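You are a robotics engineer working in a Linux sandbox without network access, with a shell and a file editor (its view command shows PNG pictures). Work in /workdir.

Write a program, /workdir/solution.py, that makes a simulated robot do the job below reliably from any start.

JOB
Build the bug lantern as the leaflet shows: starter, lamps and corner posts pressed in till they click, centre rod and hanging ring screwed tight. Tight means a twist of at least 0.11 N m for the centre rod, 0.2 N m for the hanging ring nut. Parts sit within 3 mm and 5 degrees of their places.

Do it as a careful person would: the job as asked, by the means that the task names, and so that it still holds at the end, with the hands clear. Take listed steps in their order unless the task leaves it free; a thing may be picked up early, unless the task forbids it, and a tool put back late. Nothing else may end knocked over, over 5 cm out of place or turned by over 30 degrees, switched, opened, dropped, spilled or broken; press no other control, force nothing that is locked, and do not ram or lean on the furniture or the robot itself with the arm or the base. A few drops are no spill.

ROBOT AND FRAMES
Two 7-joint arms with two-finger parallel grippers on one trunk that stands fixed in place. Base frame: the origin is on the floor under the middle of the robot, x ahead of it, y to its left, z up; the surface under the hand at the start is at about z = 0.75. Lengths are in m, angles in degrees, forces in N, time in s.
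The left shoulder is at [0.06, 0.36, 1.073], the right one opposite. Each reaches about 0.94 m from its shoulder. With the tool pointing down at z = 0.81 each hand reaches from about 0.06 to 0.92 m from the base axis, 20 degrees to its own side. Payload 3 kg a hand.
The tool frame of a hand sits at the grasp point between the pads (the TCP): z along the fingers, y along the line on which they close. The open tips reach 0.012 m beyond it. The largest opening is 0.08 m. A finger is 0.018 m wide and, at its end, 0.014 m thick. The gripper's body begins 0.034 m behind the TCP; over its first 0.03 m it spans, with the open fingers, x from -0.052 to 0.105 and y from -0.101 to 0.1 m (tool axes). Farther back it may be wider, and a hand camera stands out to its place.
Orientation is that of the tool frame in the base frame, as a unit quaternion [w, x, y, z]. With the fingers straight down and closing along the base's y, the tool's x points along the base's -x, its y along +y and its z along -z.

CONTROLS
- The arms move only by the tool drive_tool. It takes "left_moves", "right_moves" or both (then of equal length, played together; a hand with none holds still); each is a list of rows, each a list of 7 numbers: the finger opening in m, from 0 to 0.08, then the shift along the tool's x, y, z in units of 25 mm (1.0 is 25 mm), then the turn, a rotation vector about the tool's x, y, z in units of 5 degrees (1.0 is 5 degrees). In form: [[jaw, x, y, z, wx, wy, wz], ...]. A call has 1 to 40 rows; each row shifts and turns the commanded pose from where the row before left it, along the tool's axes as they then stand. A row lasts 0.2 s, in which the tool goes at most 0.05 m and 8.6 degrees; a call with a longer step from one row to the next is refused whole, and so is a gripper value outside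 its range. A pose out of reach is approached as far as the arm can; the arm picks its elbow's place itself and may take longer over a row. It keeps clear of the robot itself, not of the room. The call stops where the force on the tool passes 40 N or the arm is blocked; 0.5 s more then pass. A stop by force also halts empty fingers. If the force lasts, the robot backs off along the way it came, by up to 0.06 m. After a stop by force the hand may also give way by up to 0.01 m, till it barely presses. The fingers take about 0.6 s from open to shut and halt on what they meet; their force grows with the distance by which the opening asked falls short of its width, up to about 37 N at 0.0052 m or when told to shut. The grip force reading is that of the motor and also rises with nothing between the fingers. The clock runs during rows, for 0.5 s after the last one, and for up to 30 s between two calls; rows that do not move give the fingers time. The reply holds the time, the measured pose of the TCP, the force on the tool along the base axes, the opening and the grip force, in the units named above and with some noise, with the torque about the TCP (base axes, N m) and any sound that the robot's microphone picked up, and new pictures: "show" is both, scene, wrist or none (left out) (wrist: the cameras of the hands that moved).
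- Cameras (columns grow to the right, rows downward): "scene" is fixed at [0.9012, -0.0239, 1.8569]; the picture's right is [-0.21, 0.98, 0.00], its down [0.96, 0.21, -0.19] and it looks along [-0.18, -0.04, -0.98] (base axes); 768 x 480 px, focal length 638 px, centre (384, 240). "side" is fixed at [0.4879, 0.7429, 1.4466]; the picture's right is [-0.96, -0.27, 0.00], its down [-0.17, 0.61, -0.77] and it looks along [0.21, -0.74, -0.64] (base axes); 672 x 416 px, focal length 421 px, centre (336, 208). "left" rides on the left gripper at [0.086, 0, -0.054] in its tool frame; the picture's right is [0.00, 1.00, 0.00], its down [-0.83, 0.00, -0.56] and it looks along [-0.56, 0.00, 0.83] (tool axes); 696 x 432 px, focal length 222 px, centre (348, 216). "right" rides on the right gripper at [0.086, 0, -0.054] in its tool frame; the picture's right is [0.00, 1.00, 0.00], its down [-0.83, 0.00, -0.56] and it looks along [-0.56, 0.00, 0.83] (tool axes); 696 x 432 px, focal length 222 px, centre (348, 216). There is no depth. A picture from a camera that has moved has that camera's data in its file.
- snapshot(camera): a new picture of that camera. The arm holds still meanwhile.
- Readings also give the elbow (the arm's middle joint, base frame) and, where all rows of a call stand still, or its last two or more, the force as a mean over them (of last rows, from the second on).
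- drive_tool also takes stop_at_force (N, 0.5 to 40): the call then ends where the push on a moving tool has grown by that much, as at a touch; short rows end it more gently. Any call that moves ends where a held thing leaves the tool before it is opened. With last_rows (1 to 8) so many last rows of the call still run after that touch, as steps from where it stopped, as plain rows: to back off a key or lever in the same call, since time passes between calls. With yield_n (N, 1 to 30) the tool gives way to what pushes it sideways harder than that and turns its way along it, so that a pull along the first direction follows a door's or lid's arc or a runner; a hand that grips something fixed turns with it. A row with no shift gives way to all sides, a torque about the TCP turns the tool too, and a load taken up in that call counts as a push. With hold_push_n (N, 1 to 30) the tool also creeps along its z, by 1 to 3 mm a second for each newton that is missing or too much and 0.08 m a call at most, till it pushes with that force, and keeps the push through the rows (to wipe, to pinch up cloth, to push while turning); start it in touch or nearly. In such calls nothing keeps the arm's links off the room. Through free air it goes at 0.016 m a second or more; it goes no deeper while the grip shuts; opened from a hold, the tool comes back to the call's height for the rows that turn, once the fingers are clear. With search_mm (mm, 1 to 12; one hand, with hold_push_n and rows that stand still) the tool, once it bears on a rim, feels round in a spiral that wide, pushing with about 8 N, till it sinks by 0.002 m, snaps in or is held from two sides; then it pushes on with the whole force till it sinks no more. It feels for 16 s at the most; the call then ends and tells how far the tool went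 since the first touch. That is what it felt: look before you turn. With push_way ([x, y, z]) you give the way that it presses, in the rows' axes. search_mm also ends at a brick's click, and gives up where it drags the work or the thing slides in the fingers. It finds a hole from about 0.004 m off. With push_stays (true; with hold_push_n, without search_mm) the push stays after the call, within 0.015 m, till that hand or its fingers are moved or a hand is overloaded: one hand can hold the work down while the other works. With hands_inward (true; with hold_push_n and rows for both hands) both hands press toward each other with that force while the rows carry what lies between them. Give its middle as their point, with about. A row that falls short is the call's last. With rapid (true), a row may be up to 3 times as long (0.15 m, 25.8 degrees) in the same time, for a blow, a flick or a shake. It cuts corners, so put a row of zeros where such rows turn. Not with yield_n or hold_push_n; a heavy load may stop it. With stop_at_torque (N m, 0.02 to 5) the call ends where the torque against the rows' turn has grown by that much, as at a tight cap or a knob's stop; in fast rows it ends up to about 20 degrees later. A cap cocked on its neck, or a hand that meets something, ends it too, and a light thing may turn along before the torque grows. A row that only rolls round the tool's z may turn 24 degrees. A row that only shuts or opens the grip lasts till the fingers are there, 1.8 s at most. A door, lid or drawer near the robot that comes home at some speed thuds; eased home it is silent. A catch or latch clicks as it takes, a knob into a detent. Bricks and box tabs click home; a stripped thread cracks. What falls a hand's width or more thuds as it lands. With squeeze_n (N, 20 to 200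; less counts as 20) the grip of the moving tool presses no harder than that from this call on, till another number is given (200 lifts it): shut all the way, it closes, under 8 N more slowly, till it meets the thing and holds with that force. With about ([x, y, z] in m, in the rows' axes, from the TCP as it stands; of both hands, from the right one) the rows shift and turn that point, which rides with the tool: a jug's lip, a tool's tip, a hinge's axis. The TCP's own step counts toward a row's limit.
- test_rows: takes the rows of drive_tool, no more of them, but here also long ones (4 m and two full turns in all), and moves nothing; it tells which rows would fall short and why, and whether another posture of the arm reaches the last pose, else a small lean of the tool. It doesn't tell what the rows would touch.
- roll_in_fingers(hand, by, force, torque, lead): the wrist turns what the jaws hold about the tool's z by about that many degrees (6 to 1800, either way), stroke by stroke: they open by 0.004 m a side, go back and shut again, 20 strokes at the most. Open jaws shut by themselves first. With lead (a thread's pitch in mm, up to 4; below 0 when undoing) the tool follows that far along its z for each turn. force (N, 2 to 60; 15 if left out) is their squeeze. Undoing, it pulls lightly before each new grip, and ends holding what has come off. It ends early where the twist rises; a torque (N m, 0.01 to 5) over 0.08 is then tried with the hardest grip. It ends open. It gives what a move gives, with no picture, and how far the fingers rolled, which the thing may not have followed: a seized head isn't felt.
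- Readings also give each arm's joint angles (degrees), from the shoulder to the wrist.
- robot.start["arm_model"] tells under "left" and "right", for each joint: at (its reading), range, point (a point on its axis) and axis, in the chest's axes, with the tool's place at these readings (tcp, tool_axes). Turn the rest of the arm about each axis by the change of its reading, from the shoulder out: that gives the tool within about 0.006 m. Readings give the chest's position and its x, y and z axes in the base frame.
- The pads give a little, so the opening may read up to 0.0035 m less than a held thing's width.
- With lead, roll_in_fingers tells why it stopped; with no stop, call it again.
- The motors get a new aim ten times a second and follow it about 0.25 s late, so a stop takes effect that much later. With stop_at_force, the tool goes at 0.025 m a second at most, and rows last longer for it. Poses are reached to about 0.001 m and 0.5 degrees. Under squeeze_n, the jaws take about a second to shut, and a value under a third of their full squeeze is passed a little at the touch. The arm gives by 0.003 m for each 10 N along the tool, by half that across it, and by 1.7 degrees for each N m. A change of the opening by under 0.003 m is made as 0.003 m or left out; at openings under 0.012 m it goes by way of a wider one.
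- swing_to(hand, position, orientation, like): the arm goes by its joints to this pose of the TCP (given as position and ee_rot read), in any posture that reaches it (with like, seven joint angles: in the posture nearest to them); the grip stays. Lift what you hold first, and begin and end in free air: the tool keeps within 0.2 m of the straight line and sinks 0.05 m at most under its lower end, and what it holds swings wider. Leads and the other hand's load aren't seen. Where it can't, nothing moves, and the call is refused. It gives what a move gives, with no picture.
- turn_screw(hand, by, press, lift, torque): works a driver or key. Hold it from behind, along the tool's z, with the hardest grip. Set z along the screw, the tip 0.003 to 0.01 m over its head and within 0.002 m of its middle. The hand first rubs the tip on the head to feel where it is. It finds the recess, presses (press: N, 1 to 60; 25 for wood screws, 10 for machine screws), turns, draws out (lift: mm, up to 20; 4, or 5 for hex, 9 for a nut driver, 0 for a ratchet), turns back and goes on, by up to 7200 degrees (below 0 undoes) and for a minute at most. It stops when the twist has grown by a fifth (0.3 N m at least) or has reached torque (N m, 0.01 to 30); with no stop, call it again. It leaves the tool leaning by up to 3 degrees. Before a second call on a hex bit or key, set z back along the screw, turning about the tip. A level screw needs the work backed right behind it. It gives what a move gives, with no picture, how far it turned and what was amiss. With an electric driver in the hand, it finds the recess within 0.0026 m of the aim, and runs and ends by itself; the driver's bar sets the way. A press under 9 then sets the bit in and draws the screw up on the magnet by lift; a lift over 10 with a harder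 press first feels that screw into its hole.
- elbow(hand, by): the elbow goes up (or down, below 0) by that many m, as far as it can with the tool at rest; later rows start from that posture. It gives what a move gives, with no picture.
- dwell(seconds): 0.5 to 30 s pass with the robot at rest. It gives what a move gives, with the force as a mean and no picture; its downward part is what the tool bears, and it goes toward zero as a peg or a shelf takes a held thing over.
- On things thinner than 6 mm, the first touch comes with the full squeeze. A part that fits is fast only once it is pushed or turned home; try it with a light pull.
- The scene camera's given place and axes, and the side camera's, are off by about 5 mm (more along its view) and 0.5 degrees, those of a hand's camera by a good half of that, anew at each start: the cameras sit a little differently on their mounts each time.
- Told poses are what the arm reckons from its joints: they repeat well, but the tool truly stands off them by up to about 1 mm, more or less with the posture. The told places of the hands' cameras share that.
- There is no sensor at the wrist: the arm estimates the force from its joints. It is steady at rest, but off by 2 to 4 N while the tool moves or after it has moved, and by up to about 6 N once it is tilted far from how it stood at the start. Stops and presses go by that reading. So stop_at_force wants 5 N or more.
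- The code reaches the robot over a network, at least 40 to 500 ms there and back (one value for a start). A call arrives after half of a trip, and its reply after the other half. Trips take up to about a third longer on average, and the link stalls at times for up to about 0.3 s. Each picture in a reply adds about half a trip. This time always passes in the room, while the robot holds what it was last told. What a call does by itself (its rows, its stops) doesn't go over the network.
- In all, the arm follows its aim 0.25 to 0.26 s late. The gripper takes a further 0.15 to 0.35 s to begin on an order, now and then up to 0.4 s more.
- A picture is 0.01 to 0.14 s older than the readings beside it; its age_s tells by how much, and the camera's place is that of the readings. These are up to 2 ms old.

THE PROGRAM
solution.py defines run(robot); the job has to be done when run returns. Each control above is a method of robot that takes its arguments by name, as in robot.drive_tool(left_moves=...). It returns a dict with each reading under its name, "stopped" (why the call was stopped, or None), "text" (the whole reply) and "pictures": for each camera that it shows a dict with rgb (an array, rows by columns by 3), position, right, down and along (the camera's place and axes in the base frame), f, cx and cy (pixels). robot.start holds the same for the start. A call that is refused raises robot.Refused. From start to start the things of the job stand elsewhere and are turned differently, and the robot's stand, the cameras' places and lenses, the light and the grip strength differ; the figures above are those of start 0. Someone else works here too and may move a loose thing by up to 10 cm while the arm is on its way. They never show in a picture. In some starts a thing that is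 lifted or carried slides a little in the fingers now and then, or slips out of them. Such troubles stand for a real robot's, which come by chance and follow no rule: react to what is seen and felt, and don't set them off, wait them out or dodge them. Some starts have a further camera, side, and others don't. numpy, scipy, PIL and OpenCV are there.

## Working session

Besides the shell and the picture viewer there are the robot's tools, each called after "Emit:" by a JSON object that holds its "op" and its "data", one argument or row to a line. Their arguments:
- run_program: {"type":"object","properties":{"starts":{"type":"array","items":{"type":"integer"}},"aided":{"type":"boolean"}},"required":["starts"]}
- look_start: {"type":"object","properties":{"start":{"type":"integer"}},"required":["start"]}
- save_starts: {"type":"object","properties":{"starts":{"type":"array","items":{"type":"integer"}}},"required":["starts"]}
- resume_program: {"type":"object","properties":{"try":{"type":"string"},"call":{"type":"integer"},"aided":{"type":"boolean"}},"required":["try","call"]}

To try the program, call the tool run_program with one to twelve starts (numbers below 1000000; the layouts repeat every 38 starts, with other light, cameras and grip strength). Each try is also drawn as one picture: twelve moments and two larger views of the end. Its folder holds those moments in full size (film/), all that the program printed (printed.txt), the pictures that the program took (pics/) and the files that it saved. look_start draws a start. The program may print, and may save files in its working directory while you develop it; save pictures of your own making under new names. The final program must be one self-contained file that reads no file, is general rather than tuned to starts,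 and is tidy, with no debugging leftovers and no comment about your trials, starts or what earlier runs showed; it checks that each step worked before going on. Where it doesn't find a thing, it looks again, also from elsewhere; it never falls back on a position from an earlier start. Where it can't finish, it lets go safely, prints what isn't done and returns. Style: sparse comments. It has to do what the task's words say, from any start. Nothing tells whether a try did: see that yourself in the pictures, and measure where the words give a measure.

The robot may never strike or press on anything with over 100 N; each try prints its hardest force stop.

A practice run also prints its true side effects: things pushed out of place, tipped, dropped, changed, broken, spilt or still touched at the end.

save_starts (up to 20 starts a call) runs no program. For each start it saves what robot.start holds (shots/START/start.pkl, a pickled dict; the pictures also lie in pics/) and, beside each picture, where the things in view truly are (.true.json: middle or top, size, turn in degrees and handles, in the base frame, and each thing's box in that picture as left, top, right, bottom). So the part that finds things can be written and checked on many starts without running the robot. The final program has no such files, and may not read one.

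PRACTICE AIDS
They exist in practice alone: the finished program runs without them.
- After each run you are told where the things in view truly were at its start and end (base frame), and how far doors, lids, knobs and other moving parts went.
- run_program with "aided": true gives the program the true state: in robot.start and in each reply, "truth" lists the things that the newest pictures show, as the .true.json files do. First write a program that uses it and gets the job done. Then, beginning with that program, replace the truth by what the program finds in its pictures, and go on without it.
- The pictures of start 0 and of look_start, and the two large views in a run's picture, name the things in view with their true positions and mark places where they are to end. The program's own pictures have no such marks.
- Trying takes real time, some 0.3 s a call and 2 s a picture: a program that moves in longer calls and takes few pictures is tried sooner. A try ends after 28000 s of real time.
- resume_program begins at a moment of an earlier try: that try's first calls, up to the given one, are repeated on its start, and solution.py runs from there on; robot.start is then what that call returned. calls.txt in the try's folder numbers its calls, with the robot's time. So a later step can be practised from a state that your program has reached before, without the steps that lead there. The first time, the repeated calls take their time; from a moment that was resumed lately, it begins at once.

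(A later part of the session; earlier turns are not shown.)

View /workdir/runs/010_start305/film.png

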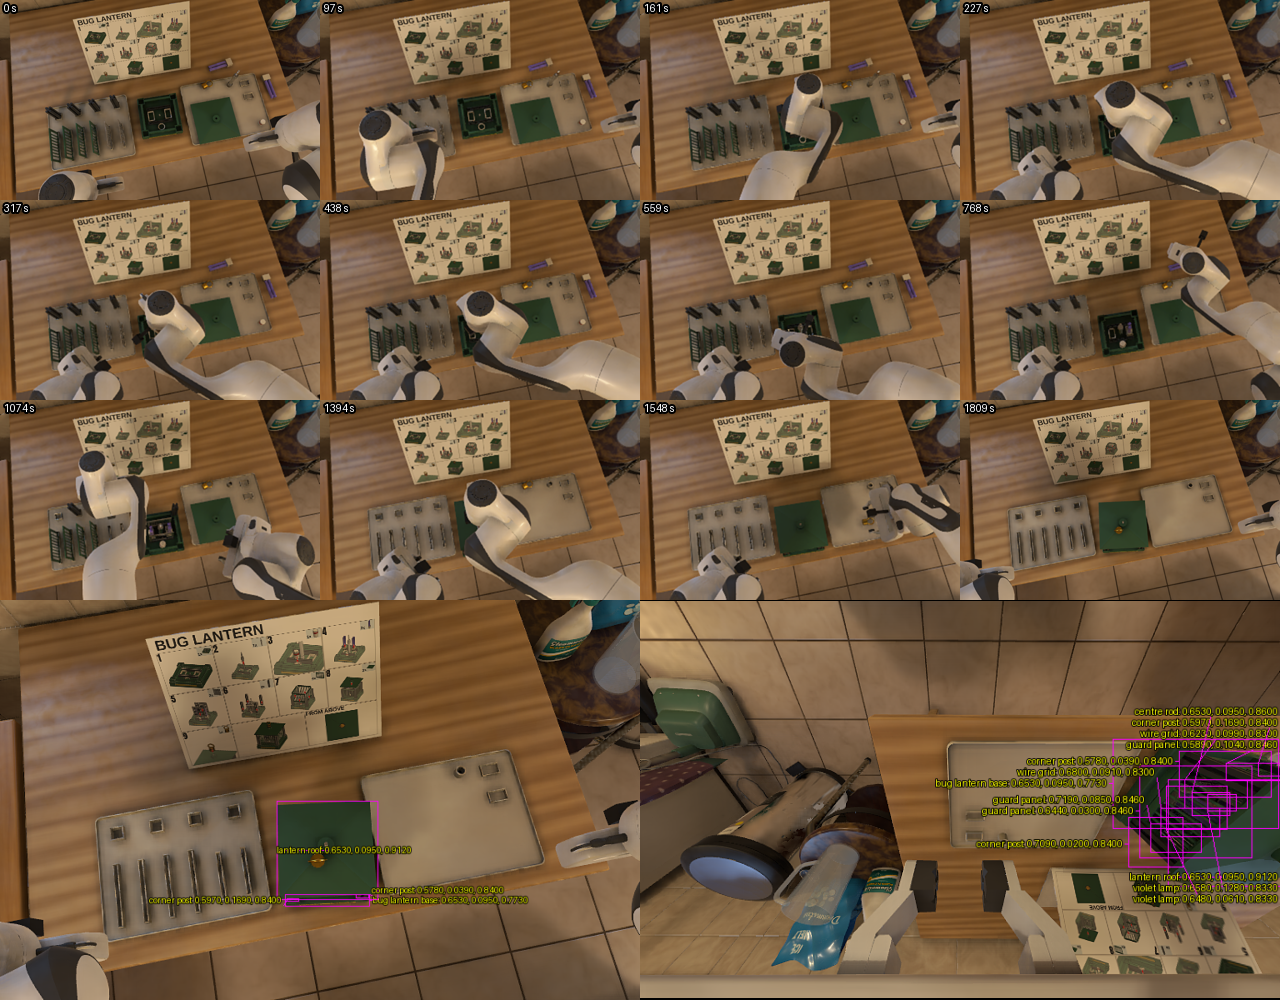

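```bash
cd /workdir; grep -v '^ *[0-9]* *[0-9]* *[0-9]*     #' runs/010_start305/log.txt | grep -v '  view ' | cut -c1-190 | head -230
```

```text
   20     0    7   seek base 1.23 [716.7  93.8 750.7] z[  1   0 100] yaw -91.9 ERR [ 0.9 -0.2 -0.3] tilt 0.7/0 yaw -91.9/-92.0
   21     0    7   refit base 1.20 [717.4  93.7 750.1] z[  0   0 100] yaw -91.9 ERR [ 1.4 -0.3 -0.9] tilt 0.0/0 yaw -91.9/-92.0
  644    65   43   seek base 0.99 [716.9  94.3 749.7] z[ -1   1 100] yaw -92.0 ERR [ 0.8  0.4 -1.3] tilt 0.5/0 yaw -92.0/-92.0
  644    65   43   refit base 1.00 [716.6  94.5 750.1] z[  0   0 100] yaw -92.0 ERR [ 0.6  0.5 -0.9] tilt 0.0/0 yaw -92.0/-92.0
  648    65   45   refit base 0.96 [715.9  94.7 750.1] z[  0   0 100] yaw -92.0 ERR [-0.2  0.7 -0.9] tilt 0.1/0 yaw -92.0/-92.0
  648    65   45 mount left [0.82, -0.44, 2.89, 0.15, -0.08, -0.18]
  648    65   45 mount right [-0.37, -0.27, -0.01, 0.05, 0.26, -0.1]
  667    65   55   seek rack 1.15 [710.7 379.6 750. ] z[  0   0 100] yaw 0.0 
  667    65   56   refit rack 1.14 [710.8 379.6 750. ] z[  0   0 100] yaw -0.0 
  671    65   59   seek tray 0.21 [ 739.  -240.6  752. ] z[  1   0 100] yaw -44.0 
  758   126   63   seek tray 0.88 [ 699.9 -177.   750.1] z[ -2   1 100] yaw -0.2 
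  758   126   63   refit tray 0.79 [ 699.7 -177.   750.1] z[  0   0 100] yaw 0.2 
  766   126   71   seek leaflet 0.30 [890.7 129.  752.1] z[ -1  -4 100] yaw 4.3 
  772   126   77   seek roof 1.48 [ 658.1 -122.1  753.8] z[  1   0 100] yaw 0.1 ERR [ 1.2  1.8 -0.2] tilt 0.4/0 yaw 0.1/90.0
  772   126   77   refit roof 1.33 [ 658.2 -121.9  754. ] z[  0   0 100] yaw 0.2 ERR [ 1.2  2.1 -0. ] tilt 0.0/0 yaw 0.2/90.0
  780   126   85   seek lamp 1.33 [ 808.  -380.6  758.5] z[-100   -9   -4] yaw 55.7 ERR [ 0.7  1.8 -1.4] tilt 92.1/92 yaw 55.7/-175.0
  780   126   85   refit lamp 1.23 [ 807.6 -380.   759.4] z[-100   -9   -3] yaw 5.6 ERR [ 0.3  2.5 -0.5] tilt 92.0/92 yaw 5.6/-175.0
  788   126   93   seek lamp 1.30 [ 896.1 -257.   761.1] z[-13  99  -4] yaw -110.8 ERR [-0.6  2.   1.2] tilt 92.2/92 yaw -110.8/97.0
  788   126   93   refit lamp 1.39 [ 896.8 -256.9  759.7] z[-13  99  -3] yaw -83.0 ERR [ 0.1  2.1 -0.2] tilt 92.0/92 yaw -83.0/97.0
  792   126   97   seek starter 1.32 [ 610.7 -300.6  752. ] z[  1  -2 100] yaw -95.2 ERR [ 0.8  2.1 -2. ] tilt 1.1/0 yaw -95.2/0.0
  792   126   97   refit starter 1.19 [ 610.9 -300.3  753.4] z[  0   0 100] yaw -97.5 ERR [ 0.9  2.7 -0.6] tilt 0.0/0 yaw -97.5/0.0
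  798   126  103   seek hanging ring 1.13 [ 806.  -106.6  766.3] z[ 29 -96  -5] yaw 145.0 
  798   126  103   refit hanging ring 1.06 [ 806.3 -106.6  765.8] z[ 27 -96   0] yaw 113.0 
  798   126  103 PICK base left spot(28,45,w67) at [28.  0. 45.] along [  -0.    0. -100.] x [-100.    0.   -0.] skew 0 cost 1.5 lean 0 [ 24.  51.  -0.  84.  -0.  46. -68.]
  847   161  104   refit base 0.20 [709.9  93.9 749.9] z[  0   0 100] yaw -91.7 ERR [61.9 -8.1 -1.1] tilt 0.1/0 yaw -91.7/-91.0
  847   161  104   refit base 0.26 [703.7  96.8 750. ] z[  0   0 100] yaw -94.2 ERR [55.7 -5.2 -1. ] tilt 0.1/0 yaw -94.2/-91.0
  872   175  107   seek base 1.18 [648.6 103.7 748.6] z[ -1   1 100] yaw -91.6 ERR [ 0.4  1.9 -2.4] tilt 0.7/0 yaw -91.6/-91.0
  872   175  107   refit base 1.15 [648.1 103.7 749.7] z[  0   0 100] yaw -91.5 ERR [ 0.1  1.8 -1.3] tilt 0.0/0 yaw -91.5/-91.0
  872   175  107 SETBACK: the base had moved
  881   181  108 PICK centre rod right spot(0,134,w5) at [  0.  -0. 134.] along [   0.    0. -100.] x [-87.  50.   0.] skew 0 cost 4.6 lean 0 [11. 48. -0. 74. -0. 58. 40.]
  890   186  108   refit tray 0.97 [ 701.6 -175.1  749.9] z[  0   0 100] yaw -0.1 
  906   195  108 PLACE centre rod right [ 0.  0. 36.] early 0 cost 3.6 lean 0 room 12.0 [38. 46.  0. 72. -0. 62. 10.]
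  935   204  108   refit base 1.15 [648.1 104.  749.3] z[  0   0 100] yaw -91.5 ERR [ 0.1  2.  -1.7] tilt 0.1/0 yaw -91.5/-91.0
  936   204  109   watcher [ 2.9  0.6  0.3 -0.   0.  -0.2] 1.12
  936   204  109   sight 0.72 [ 0.  -0.3  0.7 -0.2  0.1 -0. ] ERR [ 0.5  1.5 -1.4] tilt 0.2/0 yaw 58.6/59.0
  936   204  109   sight 0.73 [ 0.2 -0.3  0.7 -0.2  0.1 -0.1] ERR [ 0.4  1.4 -1.4] tilt 0.2/0 yaw 58.6/59.0
  936   204  109   line up [ -1.5  -1.1 -24.3] 0.3
  947   209  109   lowered -0.0
  970   218  109 DONE centre rod q 0.72 [-1.7  1.  -0.7  0.2  0.3 -0.6] ERR [ 1.1  1.1 -0.7] tilt 0.1/0 yaw -1.5/-1.0
  970   218  109 PICK centre rod right spot(0,134,w5) at [  0.   0. 134.] along [  -0.   -0. -100.] x [ 50. -87.   0.] skew 0 cost 1.3 lean 0 [ 38.  46.  -0.  72.  -0.  62. -80.]
  984   226  109   refit base 1.00 [646.5 105.7 749.1] z[  0   0 100] yaw -92.2 ERR [-0.5  2.7 -1.9] tilt 0.1/0 yaw -92.2/-92.0
 1018   243  110   STROKE 1 turned 179.6 False twist -0.060
 1052   257  110   STROKE 2 turned 179.7 False twist 0.010
 1085   272  110   STROKE 3 turned 179.6 False twist -0.030
 1120   286  110   STROKE 4 turned 179.9 False twist -0.050
 1125   286  110   SCREW height 33.1 q 0.68 ERR [ 0.2  2.2 -0.9] tilt 0.7/0 yaw -92.1/-2.0 base ERR [ 0.5  1.7 -1.9] tilt 0.1/0 yaw -92.2/-92.0
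 1165   303  110   STROKE 5 turned 179.8 False twist 0.060
 1197   316  110   STROKE 6 turned 179.9 False twist 0.010
 1232   330  110   STROKE 7 turned 180.0 False twist -0.010
 1265   344  110   STROKE 8 turned 179.6 False twist -0.170
 1269   344  110   SCREW height 31.7 q 0.67 ERR [-0.6  2.6 -0.3] tilt 0.6/0 yaw -93.1/-2.0 base ERR [-0.5  1.7 -1.9] tilt 0.1/0 yaw -92.2/-92.0
 1300   359  110   STROKE 9 turned 180.0 False twist -0.230
 1334   374  110   STROKE 10 turned 179.4 False twist -0.120
 1372   388  110   STROKE 11 turned 179.9 False twist -0.220
 1406   402  110   STROKE 12 turned 143.7 True twist -0.030
 1428   410  110   STROKE 12 turned 36.2 False twist -0.010
 1432   410  110   SCREW height 29.7 q 0.68 ERR [-0.4  1.8 -0.3] tilt 0.3/0 yaw -92.1/69.0 base ERR [-0.5  1.7 -1.9] tilt 0.1/0 yaw -92.2/-92.0
 1462   424  110   STROKE 13 turned 5.6 True twist 0.040
 1487   434  111   STROKE 13 turned 174.7 False twist -0.050
 1518   446  111   STROKE 14 turned 8.0 True twist 0.030
 1543   454  111   STROKE 14 turned 40.4 True twist -0.010
 1564   462  111   STROKE 14 turned 4.8 True twist -0.010
 1591   471  111   STROKE 14 turned 110.9 True twist 0.010
 1610   478  111   STROKE 14 turned 2.2 True twist 0.010
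 1633   486  111   STROKE 14 turned 13.7 False twist -0.030
 1671   498  111   STROKE 15 turned 9.8 True twist 0.030
 1696   506  111   STROKE 15 turned 5.1 True twist 0.020
 1709   507  111   SCREW height 30.2 q 0.67 ERR [-0.5  1.4  0.2] tilt 0.2/0 yaw -90.6/69.0 base ERR [-0.5  1.7 -1.9] tilt 0.1/0 yaw -92.2/-92.0
 1779   528  111 
 1786   528  111   SCREW height 30.2 q 0.72 ERR [-1.   1.5  0.2] tilt 0.6/0 yaw -92.8/68.0 base ERR [-0.5  1.7 -1.9] tilt 0.1/0 yaw -92.2/-92.0
 1799   533  111 DONE centre rod q 0.74 [-1.  -0.1  0.1  0.3  0.3 -0.8] ERR [-0.4  1.9 -0.9] tilt 0.1/0 yaw -2.2/68.0
 1800   533  112 PICK starter right spot(0,31,w20.8) at [ 0.  0. 31.] along [-13. -22. -97.] x [-48. -84.  26.] skew 0 cost 8.1 lean 15 [ -1.  33.   5. 116.  11.  43.  33.]
 1815   541  113   refit starter 1.30 [ 610.4 -301.2  753.2] z[  0   0 100] yaw -103.7 ERR [ 0.4  1.8 -0.8] tilt 0.0/0 yaw -103.7/0.0
 1835   549  113 PLACE starter right [  0. -48.  30.] early 0 cost 6.2 lean 15 room 2.7 [ 50.  47.  -8.  89. -14.  41. -93.]
 1876   560  113   refit base 0.92 [646.1 106.1 748.5] z[  0   0 100] yaw -91.5 ERR [-0.9  2.1 -2.5] tilt 0.0/0 yaw -91.5/-92.0
 1876   560  114   watcher [ 3.7  1.4  0.5 -0.   0.1 -0.1] 1.11
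 1877   560  114   sight 0.85 [-1.   0.   0.1 -0.  -1.   0. ] ERR [-0.4  1.7 -1.8] tilt 0.8/0 yaw 87.6/-173.0
 1877   560  114   sight 0.85 [-0.9  0.   0.1 -0.  -1.1 -0. ] ERR [-0.4  1.7 -1.7] tilt 0.9/0 yaw 87.6/-173.0
 1877   560  114   line up [ -0.6  -2.2 -29.7] 1.2
 1896   567  114   lowered 8.3
 1909   569  114   refit base 0.89 [646.  106.1 748.2] z[  0   0 100] yaw -91.5 ERR [-1.1  2.1 -2.8] tilt 0.0/0 yaw -91.5/-92.0
 1909   569  114   watcher [ 4.1  1.6  0.9 -0.   0.  -0.2] 1.16
 1910   569  115   sight 0.84 [-0.2 -0.   0.2 -0.  -0.3  0. ] ERR [-1.2  1.6 -2.4] tilt 0.5/1 yaw 88.3/-172.0
 1910   569  115   sight 0.85 [-0.2 -0.1  0.2 -0.  -0.3  0. ] ERR [-1.2  1.6 -2.5] tilt 0.5/1 yaw 88.3/-172.0
 1910   569  115   line up [ -1.   -1.2 -18.4] 0.6
 1925   574  115   lowered 1.4
 1990   587  115 DONE starter q 0.81 [-0.4 -0.4  2.1  1.1 -0.4 -0.7] ERR [-1.1  1.4 -1.8] tilt 0.0/0 yaw 88.5/-172.0
 1991   587  116 PICK lamp right spot(0,67,w27) at [-8.8 -0.  66.7] along [ 87.   0. -50.] x [-50.   0. -87.] skew 0 cost 13.9 lean 32 [ -11.   48.   10.  113.    5.  -11. -197.]
 2010   596  116   refit lamp 1.25 [ 807.1 -380.9  759.1] z[-100   -8   -3] yaw 5.4 ERR [-0.2  1.8 -0.7] tilt 92.0/92 yaw 5.4/-175.0
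 2028   604  116 PLACE lamp right [34.  0. 30.] early 0 cost 9.5 lean 60 room 5.6 [  -3.   52.   39.   98.   65.   29. -128.]
 2063   612  117   refit base 0.84 [646.6 107.5 749. ] z[  0   0 100] yaw -91.6 ERR [-0.5  3.5 -2. ] tilt 0.1/0 yaw -91.6/-92.0
 2063   612  117   watcher [ 4.2  0.9  0.6 -0.  -0.  -0.2] 1.02
 2064   612  117   sight 0.61 [-0.8 -0.   1.1 -0.6 -2.2  0.8] ERR [ 0.3  2.9 -0.6] tilt 2.0/0 yaw 89.0/-91.0
 2064   612  117   sight 0.62 [-1.3 -0.1  1.9 -0.6 -3.4  0.9] ERR [ 0.3  4.1 -0.3] tilt 3.2/0 yaw 88.9/-91.0
 2064   612  117   line up [  0.9  -1.1 -29.6] 2.0
 2081   615  117   refit base 0.92 [646.5 106.7 749.1] z[  0   0 100] yaw -91.7 ERR [-0.6  2.6 -1.9] tilt 0.2/0 yaw -91.7/-92.0
 2081   615  118   watcher [ 3.4  1.1  0.4 -0.   0.  -0.1] 1.17
 2081   615  118   sight 0.62 [ 0.  -0.   0.1 -0.1 -0.3  0. ] ERR [-0.5  3.9  0. ] tilt 0.4/2 yaw 88.2/-92.0
 2081   615  118   sight 0.63 [-0.3  0.   0.5  0.1 -0.8  0.2] ERR [-0.5  4.6  0.2] tilt 0.9/2 yaw 87.9/-92.0
 2081   615  118   line up [ -0.3  -1.4 -21.5] 0.5
 2103   622  118   lowered 12.5
 2117   624  118   refit base 0.90 [646.6 106.7 749.3] z[  0   0 100] yaw -91.7 ERR [-0.4  2.6 -1.7] tilt 0.2/0 yaw -91.7/-92.0
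 2118   624  118   watcher [ 3.2  0.8  0.4 -0.   0.  -0.2] 1.12
 2118   624  118   sight 0.61 [-0.6 -0.   0.   0.1  1.9  0.1] ERR [-0.6  3.8 -0.4] tilt 1.7/5 yaw 88.0/-93.0
 2118   624  118   sight 0.61 [-0.5  0.  -0.1  0.3  2.1  0.1] ERR [-0.6  3.6 -0.5] tilt 1.9/5 yaw 87.9/-93.0
 2118   624  118   line up [  0.1  -0.8 -21.2] 1.9
 2147   630  118   lowered 12.7
 2162   632  119   refit base 0.81 [646.5 106.7 749.3] z[  0   0 100] yaw -91.8 ERR [-0.5  2.6 -1.7] tilt 0.3/0 yaw -91.8/-92.0
 2162   632  119   watcher [ 3.2  0.8  0.4 -0.   0.  -0. ] 1.09
 2162   632  119   sight 0.63 [-0.4  0.1  0.1  0.4  0.5 -0.4] ERR [-0.6  4.3 -0.3] tilt 1.2/4 yaw 88.3/-93.0
 2162   632  119   sight 0.61 [-0.4  0.1  0.1  0.5  0.6 -0.4] ERR [-0.6  4.3 -0.2] tilt 1.2/4 yaw 88.1/-93.0
 2162   632  119   line up [ -0.9  -1.  -21.2] 1.2
 2188   639  119   lowered 12.7
 2199   640  120   refit base 0.88 [646.6 106.8 749.4] z[  0   0 100] yaw -91.8 ERR [-0.4  2.7 -1.6] tilt 0.3/0 yaw -91.8/-92.0
 2200   640  120   watcher [ 3.2  0.8  0.5 -0.   0.   0.1] 1.14
 2200   640  120   sight 0.60 [-0.3  0.1 -0.3  0.2  1.7 -0.2] ERR [0.3 3.6 0.1] tilt 1.8/5 yaw 87.7/-94.0
 2200   640  120   sight 0.62 [-0.3  0.1 -0.4  0.5  2.  -0. ] ERR [0.3 3.5 0.1] tilt 2.1/5 yaw 87.4/-94.0
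 2200   640  120   line up [ -1.7  -0.6 -20.7] 2.1
 2214   644  120   refit base 0.83 [646.3 108.  749.7] z[  0  -1 100] yaw -91.7 ERR [-0.8  3.9 -1.3] tilt 0.3/0 yaw -91.7/-92.0
 2214   644  120   watcher [ 3.7  0.8  0.5 -0.   0.  -0.1] 1.09
 2214   644  121   sight 0.63 [-0.6  0.   0.7  0.3 -0.6  0.3] ERR [0.3 4.9 0.5] tilt 1.0/3 yaw 87.8/-94.0
 2214   644  121   sight 0.62 [-0.4  0.1  0.5  0.7 -0.5  0.6] ERR [0.3 4.6 0.4] tilt 0.9/3 yaw 87.3/-94.0
 2214   644  121   line up [ -0.2  -0.2 -21.4] 0.9
 2235   651  121   lowered 12.7
 2250   652  121   refit base 0.81 [646.3 107.6 749.8] z[  0   0 100] yaw -91.7 ERR [-0.7  3.5 -1.2] tilt 0.3/0 yaw -91.7/-92.0
 2250   652  121   watcher [ 3.4  0.7  0.4 -0.   0.  -0.2] 1.13
 2250   652  121   sight 0.58 [-0.2  0.1 -0.3  0.3  1.   0.1] ERR [-0.   4.6  0.8] tilt 0.5/4 yaw 88.4/-94.0
 2250   652  121   sight 0.59 [-0.2  0.2 -0.3  0.8  1.1  0.3] ERR [-0.   4.5  0.8] tilt 0.6/4 yaw 87.9/-94.0
 2250   652  121   line up [  1.3  -0.5 -20.8] 0.7
 2274   659  121   lowered 12.5
 2288   660  122   refit base 0.77 [646.2 107.5 749.6] z[  0  -1 100] yaw -91.5 ERR [-0.9  3.4 -1.4] tilt 0.3/0 yaw -91.5/-92.0
 2288   660  122   watcher [ 3.5  1.   0.5 -0.   0.  -0.1] 1.19
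 2288   660  122   sight 0.63 [-0.1  0.  -0.3  0.1  1.1  0.1] ERR [-0.2  4.3  0.7] tilt 1.2/5 yaw 88.4/-94.0
 2288   660  122   sight 0.62 [-0.2  0.1 -0.2  0.5  1.2  0.2] ERR [-0.2  4.3  0.7] tilt 1.4/5 yaw 88.0/-94.0
 2288   660  122   line up [ -0.6  -2.5 -21.1] 1.5
 2301   664  122   refit base 0.74 [646.3 107.6 749.7] z[  0  -1 100] yaw -91.5 ERR [-0.7  3.5 -1.3] tilt 0.3/0 yaw -91.5/-92.0
 2301   664  123   watcher [ 3.3  0.9  0.4 -0.   0.  -0.2] 1.1
 2302   664  123   sight 0.62 [ 0.3  0.  -0.4  0.2  0.7  0.2] ERR [-0.5  4.1 -0.1] tilt 0.3/3 yaw 88.0/-94.0
 2302   664  123   sight 0.63 [ 0.3  0.1 -0.3  0.6  0.7  0.4] ERR [-0.5  4.1 -0.1] tilt 0.3/3 yaw 87.7/-94.0
 2302   664  123 SETBACK: the lamp has shifted in the fingers
 2329   670  123   sight 0.56 [-0.2  0.2  0.3  0.4 -0.3 -0.1] ERR [-0.1  4.3  0.4] tilt 0.4/3 yaw 88.0/-94.0
 2329   670  123   sight 0.56 [-0.3  0.3  0.4  1.  -0.5  0.1] ERR [-0.1  4.4  0.4] tilt 0.4/3 yaw 87.4/-94.0
 2335   670  130 LAY lamp [ 671.9 -235.7  763.8] z[-43 -90  -3] yaw 64.8
 2429   696  131 PICK lamp right spot(0,91,w27) at [-9.6 -0.  90.7] along [ 71.   0. -71.] x [-71.   0. -71.] skew 0 cost 10.7 lean 47 [-36.  42.  35. 121.  69.  25.  39.]
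 2441   700  131   refit lamp 0.71 [ 672.7 -234.1  763.4] z[-43 -90  -3] yaw 64.4 ERR [-1.   0.5 -0.4] tilt 92.0/92 yaw 64.4/-116.0
 2461   708  131 PLACE lamp right [34.  0. 30.] early 0 cost 6.7 lean 46 room 12.0 [   6.   43.   30.  100.   50.   27. -106.]
 2505   719  132   refit base 1.02 [646.4 106.9 749.3] z[  0   0 100] yaw -91.7 ERR [-0.6  2.8 -1.7] tilt 0.3/0 yaw -91.7/-92.0
 2505   719  132   watcher [ 3.6  0.7  0.5 -0.   0.  -0.1] 1.17
 2505   719  132   sight 0.57 [-0.6  0.   0.2  0.1 -0.7  0.4] ERR [-0.4  2.7  0. ] tilt 1.4/1 yaw 87.8/-92.0
 2505   719  132   sight 0.60 [-3.   0.2  0.9  0.3  0.3  0.5] ERR [-0.4  4.2  1.1] tilt 0.5/1 yaw 87.6/-92.0
 2505   719  132   line up [ -2.5  -1.4 -36.2] 1.3
 2522   723  132   refit base 1.00 [646.4 106.6 749.3] z[  0   0 100] yaw -91.3 ERR [-0.6  2.5 -1.7] tilt 0.2/0 yaw -91.3/-92.0
 2522   723  133   watcher [ 3.2  0.9  0.4 -0.   0.  -0.4] 1.13
 2523   723  133   sight 0.60 [-1.5 -0.   0.1 -0.  -0.3  0.2] ERR [-0.6  3.2  0.6] tilt 0.6/0 yaw 88.2/-92.0
 2523   723  133   sight 0.60 [-1.9  0.1  0.2  0.1  0.3  0.2] ERR [-0.6  3.2  0.7] tilt 0.1/0 yaw 88.1/-92.0
 2523   723  133   line up [  0.2  -0.7 -21.9] 0.6
 2544   730  133   lowered 13.2
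 2557   731  133   refit base 0.99 [646.5 106.6 749.2] z[  0   0 100] yaw -91.6 ERR [-0.5  2.5 -1.8] tilt 0.2/0 yaw -91.6/-92.0
 2557   731  133   watcher [ 3.4  0.8  0.4 -0.   0.  -0.2] 1.17
 2557   731  134   sight 0.63 [-0.4  0.1 -0.2 -0.3  2.   0.3] ERR [-0.4  4.1  0.1] tilt 2.0/3 yaw 88.7/-91.0
 2557   731  134   sight 0.63 [-1.8  0.2  0.3 -0.1  3.8  0.4] ERR [-0.4  4.3  0.4] tilt 3.7/3 yaw 88.5/-91.0
 2557   731  134   line up [ -0.6  -1.1 -20.9] 2.2
 2572   735  134   refit base 1.01 [646.5 106.6 749.4] z[  0   0 100] yaw -91.6 ERR [-0.5  2.6 -1.6] tilt 0.2/0 yaw -91.6/-92.0
 2572   735  134   watcher [ 3.2  0.7  0.2 -0.   0.  -0.3] 1.17
 2572   735  134   sight 0.64 [-0.5  0.   0.8  0.1  0.5  0.1] ERR [-0.1  4.5  0.3] tilt 0.1/0 yaw 88.6/-91.0
 2572   735  134   sight 0.63 [-1.1  0.   1.   0.1  1.3  0.1] ERR [-0.1  4.6  0.4] tilt 0.7/0 yaw 88.5/-91.0
 2572   735  134   line up [ -0.2  -0.3 -21.6] 0.2
 2596   742  134   lowered 12.9
 2610   743  135   refit base 1.01 [646.4 106.7 749.5] z[  0   0 100] yaw -91.6 ERR [-0.6  2.6 -1.5] tilt 0.2/0 yaw -91.6/-92.0
 2610   743  135   watcher [ 3.2  0.7  0.2  0.   0.  -0.2] 1.19
 2610   743  135   sight 0.64 [-0.4 -0.  -0.5 -0.1  1.5  0.2] ERR [-0.5  3.8  0.1] tilt 1.4/2 yaw 88.2/-92.0
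 2611   743  135   sight 0.64 [-1.   0.  -0.3  0.   2.3  0.3] ERR [-0.5  3.8  0.3] tilt 2.2/2 yaw 88.0/-92.0
 2611   743  135   line up [ -1.   -0.4 -21.6] 1.6
 2630   749  135   lowered 2.7
 2671   758  135 DONE lamp q 0.60 [0.1 0.1 2.  0.2 1.1 0.2] ERR [-0.5  2.4 -1.1] tilt 0.2/0 yaw 88.4/-92.0
 2674   758  138 PICK lamp right spot(0,12,w32) at [-7.   1.9 12.4] along [ 85. -39. -35.] x [-52. -60. -60.] skew 45.7583 cost 8.0 lean 33 [  19.   75.  -16.   52.  -19.   35. -112.]
 2697   768  139   refit lamp 1.06 [ 896.9 -257.4  759.5] z[-13  99  -3] yaw -83.0 ERR [ 0.2  1.6 -0.3] tilt 91.9/92 yaw -83.0/97.0
 2731   779  139   sight 0.09 [-0.9  0.2  0.3 -0.1 -0.2  0.2] ERR [-18.  -12.8  -0.8] tilt 91.7/92 yaw -31.2/108.0
 2731   779  139   sight 0.09 [-1.6  0.1  0.8 -0.2 -3.5  0.3] ERR [-18.5 -12.2   0.7] tilt 88.4/92 yaw 139.0/108.0
 2731   779  139   sight 0.10 [ 0.1  0.3 -0.4  0.3 -1.2  2.7] ERR [-16.9 -12.    1.1] tilt 90.7/92 yaw 30.1/108.0
 2736   779  144 LAY lamp [ 666.9 -219.1  763.8] z[ 13 -99  -3] yaw 97.3
 2816   803  145 PICK lamp right spot(0,67,w27) at [-8.8 -0.  66.7] along [ 71.   0. -71.] x [-71.   0. -71.] skew 0 cost 28.3 lean 47 [-20.  49.  19. 100.  40.  53.  47.]
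 2824   806  145   refit lamp 0.08 [ 667.9 -217.9  763.8] z[ 10 -99  -3] yaw 95.5 ERR [21.9 -0.2 -0. ] tilt 92.0/92 yaw 95.5/-120.0
 2824   806  145   refit lamp 0.09 [ 660.5 -227.1  763.8] z[   4 -100   -3] yaw 92.2 ERR [11.5 -9.5 -0. ] tilt 92.0/92 yaw 92.2/-120.0
 2851   816  148   seek lamp 1.02 [ 678.2 -223.8  760.6] z[-49 -87  -2] yaw 78.9 ERR [ 1.3  0.6 -2.7] tilt 91.4/92 yaw 78.9/-120.0
 2851   816  148   refit lamp 0.98 [ 677.6 -223.1  763.6] z[-49 -87  -3] yaw 60.6 ERR [ 0.8  1.3 -0.3] tilt 92.0/92 yaw 60.6/-120.0
 2851   816  148 SETBACK: the lamp had moved
 2862   822  149 PICK lamp right spot(0,91,w27) at [-9.6 -0.  90.7] along [ 71.   0. -71.] x [-71.   0. -71.] skew 0 cost 28.9 lean 47 [-38.  44.  40. 122.  75.  18.  36.]
 2881   829  149   refit lamp 0.74 [ 677.3 -224.2  763.2] z[-49 -87  -3] yaw 60.4 ERR [ 0.5  0.1 -0.7] tilt 92.0/92 yaw 60.4/-120.0
 2917   840  149   sight 0.52 [ 0.4 -0.  -0.8  0.5 -1.4 -0.7] ERR [ 0.   0.7 -1.8] tilt 90.7/92 yaw 35.1/-117.0
 2917   840  149   sight 0.53 [ 1.  -0.  -0.9  0.4 -2.  -0.8] ERR [ 0.1  0.9 -1.7] tilt 90.1/92 yaw -20.8/-117.0
 2931   840  161 LAY lamp [ 613.6 -247.1  754. ] z[  0   0 100] yaw 100.0
 3048   870  161 PICK lamp right spot(0,91,w27) at [ 0.  0. 91.] along [   0.    0. -100.] x [-100.    0.    0.] skew 0 cost 5.4 lean 0 [ 12.  23.   0. 124.   0.  33. -89.]
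 3062   874  162   refit lamp 1.04 [ 614.2 -246.7  753.9] z[  0   0 100] yaw 96.3 ERR [0.2 3.3 0.4] tilt 0.0/0 yaw 96.3/-84.0
 3087   883  162 PLACE lamp right [-34.   0.  30.] early 0 cost 4.3 lean 0 room 3.5 [ 40.  55.   0.  63.   0.  62. -48.]
 3122   889  162   refit base 0.91 [646.6 106.7 748.8] z[  0   0 100] yaw -91.5 ERR [-0.3  2.6 -2.2] tilt 0.2/0 yaw -91.5/-92.0
 3122   889  163   watcher [ 3.5  0.8  0.6 -0.   0.  -0.2] 1.12
 3123   889  163   sight 0.72 [ 0.9  0.4 -0.1 -0.2  0.2 -0.1] ERR [-0.3  3.1 -0.6] tilt 0.3/0 yaw 88.4/-92.0
 3123   889  163   sight 0.72 [ 0.9  0.4 -0.1 -0.2  0.2 -0.3] ERR [-0.4  3.1 -0.6] tilt 0.2/0 yaw 88.7/-92.0
 3123   889  163   line up [ -0.1   0.1 -32.9] 0.3
 3139   895  163   lowered 2.3
 3196   906  163 DONE lamp q 0.68 [-1.4 -0.7  2.5 -1.   0.1  0.2] ERR [-0.3  2.4 -1.6] tilt 0.2/0 yaw 88.5/-92.0
 3201   906  168 PICK wire grid left spot(16,96,w3) at [16. -0. 96.] along [-50.  -0. -87.] x [ 87.   0. -50.] skew 0 cost 12.0 lean 30 [   4.   48.    1.   76.    2.   86. -176.]
 3239   924  168   refit rack 1.13 [710.1 379.7 750.2] z[  0   0 100] yaw -0.1 
 3257   932  168 PLACE wire grid left [ 0.  28.5 30. ] early 7 cost 9.6 lean 30 room 1.4 [   2.   32.   16.  107.   33.   40. -102.]
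 3312   944  169   refit base 0.97 [646.8 103.6 749.3] z[  0   0 100] yaw -91.6 ERR [-0.2 -1.4 -1.7] tilt 0.2/0 yaw -91.6/-92.0
 3312   944  169   watcher [-3.3  0.2  0.2  0.  -0.  -0. ] 1.24
 3312   944  170   sight 0.78 [ 1.2 -0.   0.1  0.1  1.3  0.1] ERR [ 0.2  1.8 -1. ] tilt 1.3/0 yaw 88.3/88.0
 3312   944  170   sight 0.79 [ 1.3 -0.  -0.   0.1  1.3  0.1] ERR [ 0.2  1.9 -1. ] tilt 1.3/0 yaw 88.3/88.0
 3312   944  170   line up [ -0.8  -3.2 -25. ] 1.1
 3331   948  170   refit base 0.91 [646.9 104.1 749.6] z[  0   0 100] yaw -91.6 ERR [-0.1 -0.9 -1.4] tilt 0.2/0 yaw -91.6/-92.0
 3332   948  170   watcher [-2.7 -0.   0.1  0.  -0.   0.2] 1.24
 3332   948  170   sight 0.73 [-0.8  0.2  0.6 -0.2 -0.  -0.3] ERR [ 0.9  1.5 -0.9] tilt 0.4/1 yaw 89.2/89.0
 3332   948  170   sight 0.72 [ 3.5 -0.3 -3.5  0.5  1.1  0.6] ERR [0.1 8.1 0.1] tilt 1.5/1 yaw 88.0/89.0
 3332   948  170   line up [ -0.4   0.7 -12.5] 0.8
 3352   952  170   lowered -0.9
 3374   956  171 DONE wire grid q 0.79 [ 2.2 -0.6 -0.8 -0.1 -0.1  0. ] ERR [ 0.5 -0.9 -0.4] tilt 0.2/0 yaw 88.4/88.0
 3376   956  172 PICK wire grid left spot(16,96,w3) at [16.  0. 96.] along [-50.   0. -87.] x [-87.   0.  50.] skew 0 cost 12.5 lean 30 [ 7. 49.  1. 74.  3. 86.  7.]
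 3402   965  173   refit rack 1.18 [710.5 379.  750.2] z[  0   0 100] yaw -0.0 
 3422   974  173 PLACE wire grid left [ -0.  -28.5  30. ] early 7 cost 9.6 lean 30 room 1.4 [  3.  25.  17. 119.  39.  35.  74.]
 3464   981  174   refit base 0.90 [647.7 104.8 750. ] z[  0   0 100] yaw -91.5 ERR [ 0.7 -0.3 -1. ] tilt 0.1/0 yaw -91.5/-92.0
 3464   981  174   watcher [-1.8 -0.9 -0.4 -0.  -0.   0. ] 1.17
 3465   981  174   sight 0.75 [-0.  -0.1  1.1  0.4  0.   0.2] ERR [ 0.7 -0.2 -0.4] tilt 0.4/0 yaw 88.0/88.0
 3465   981  174   sight 0.75 [ 1.5 -0.1  1.8 -0.2  0.7 -0.1] ERR [ 0.  -2.3 -0.1] tilt 0.6/0 yaw 88.0/88.0
 3465   981  174   line up [  0.8   1.6 -24.6] 0.6
 3493   986  174   lowered 0.0
 3517   990  174 DONE wire grid q 0.68 [ 0.   1.2 -1.7  3.4  0.9 -1.4] ERR [-0.7  0.4  0. ] tilt 0.1/3 yaw 88.5/88.0
 3519   990  176 PICK corner post left spot(0,104,w20) at [  0.   0. 104.] along [  -0.    0. -100.] x [  -0. -100.    0.] skew 0 cost 3.9 lean 0 [-11.  50.  -0.  74.   0.  56.  79.]
 3538   998  177   refit rack 1.04 [710.1 379.4 750.3] z[  0   0 100] yaw -0.0 
 3563  1007  177 PLACE corner post left [-66.  66.  30.] early 0 cost 2.9 lean 0 room 12.0 [16. 36. -0. 95. -0. 49. 15.]
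```

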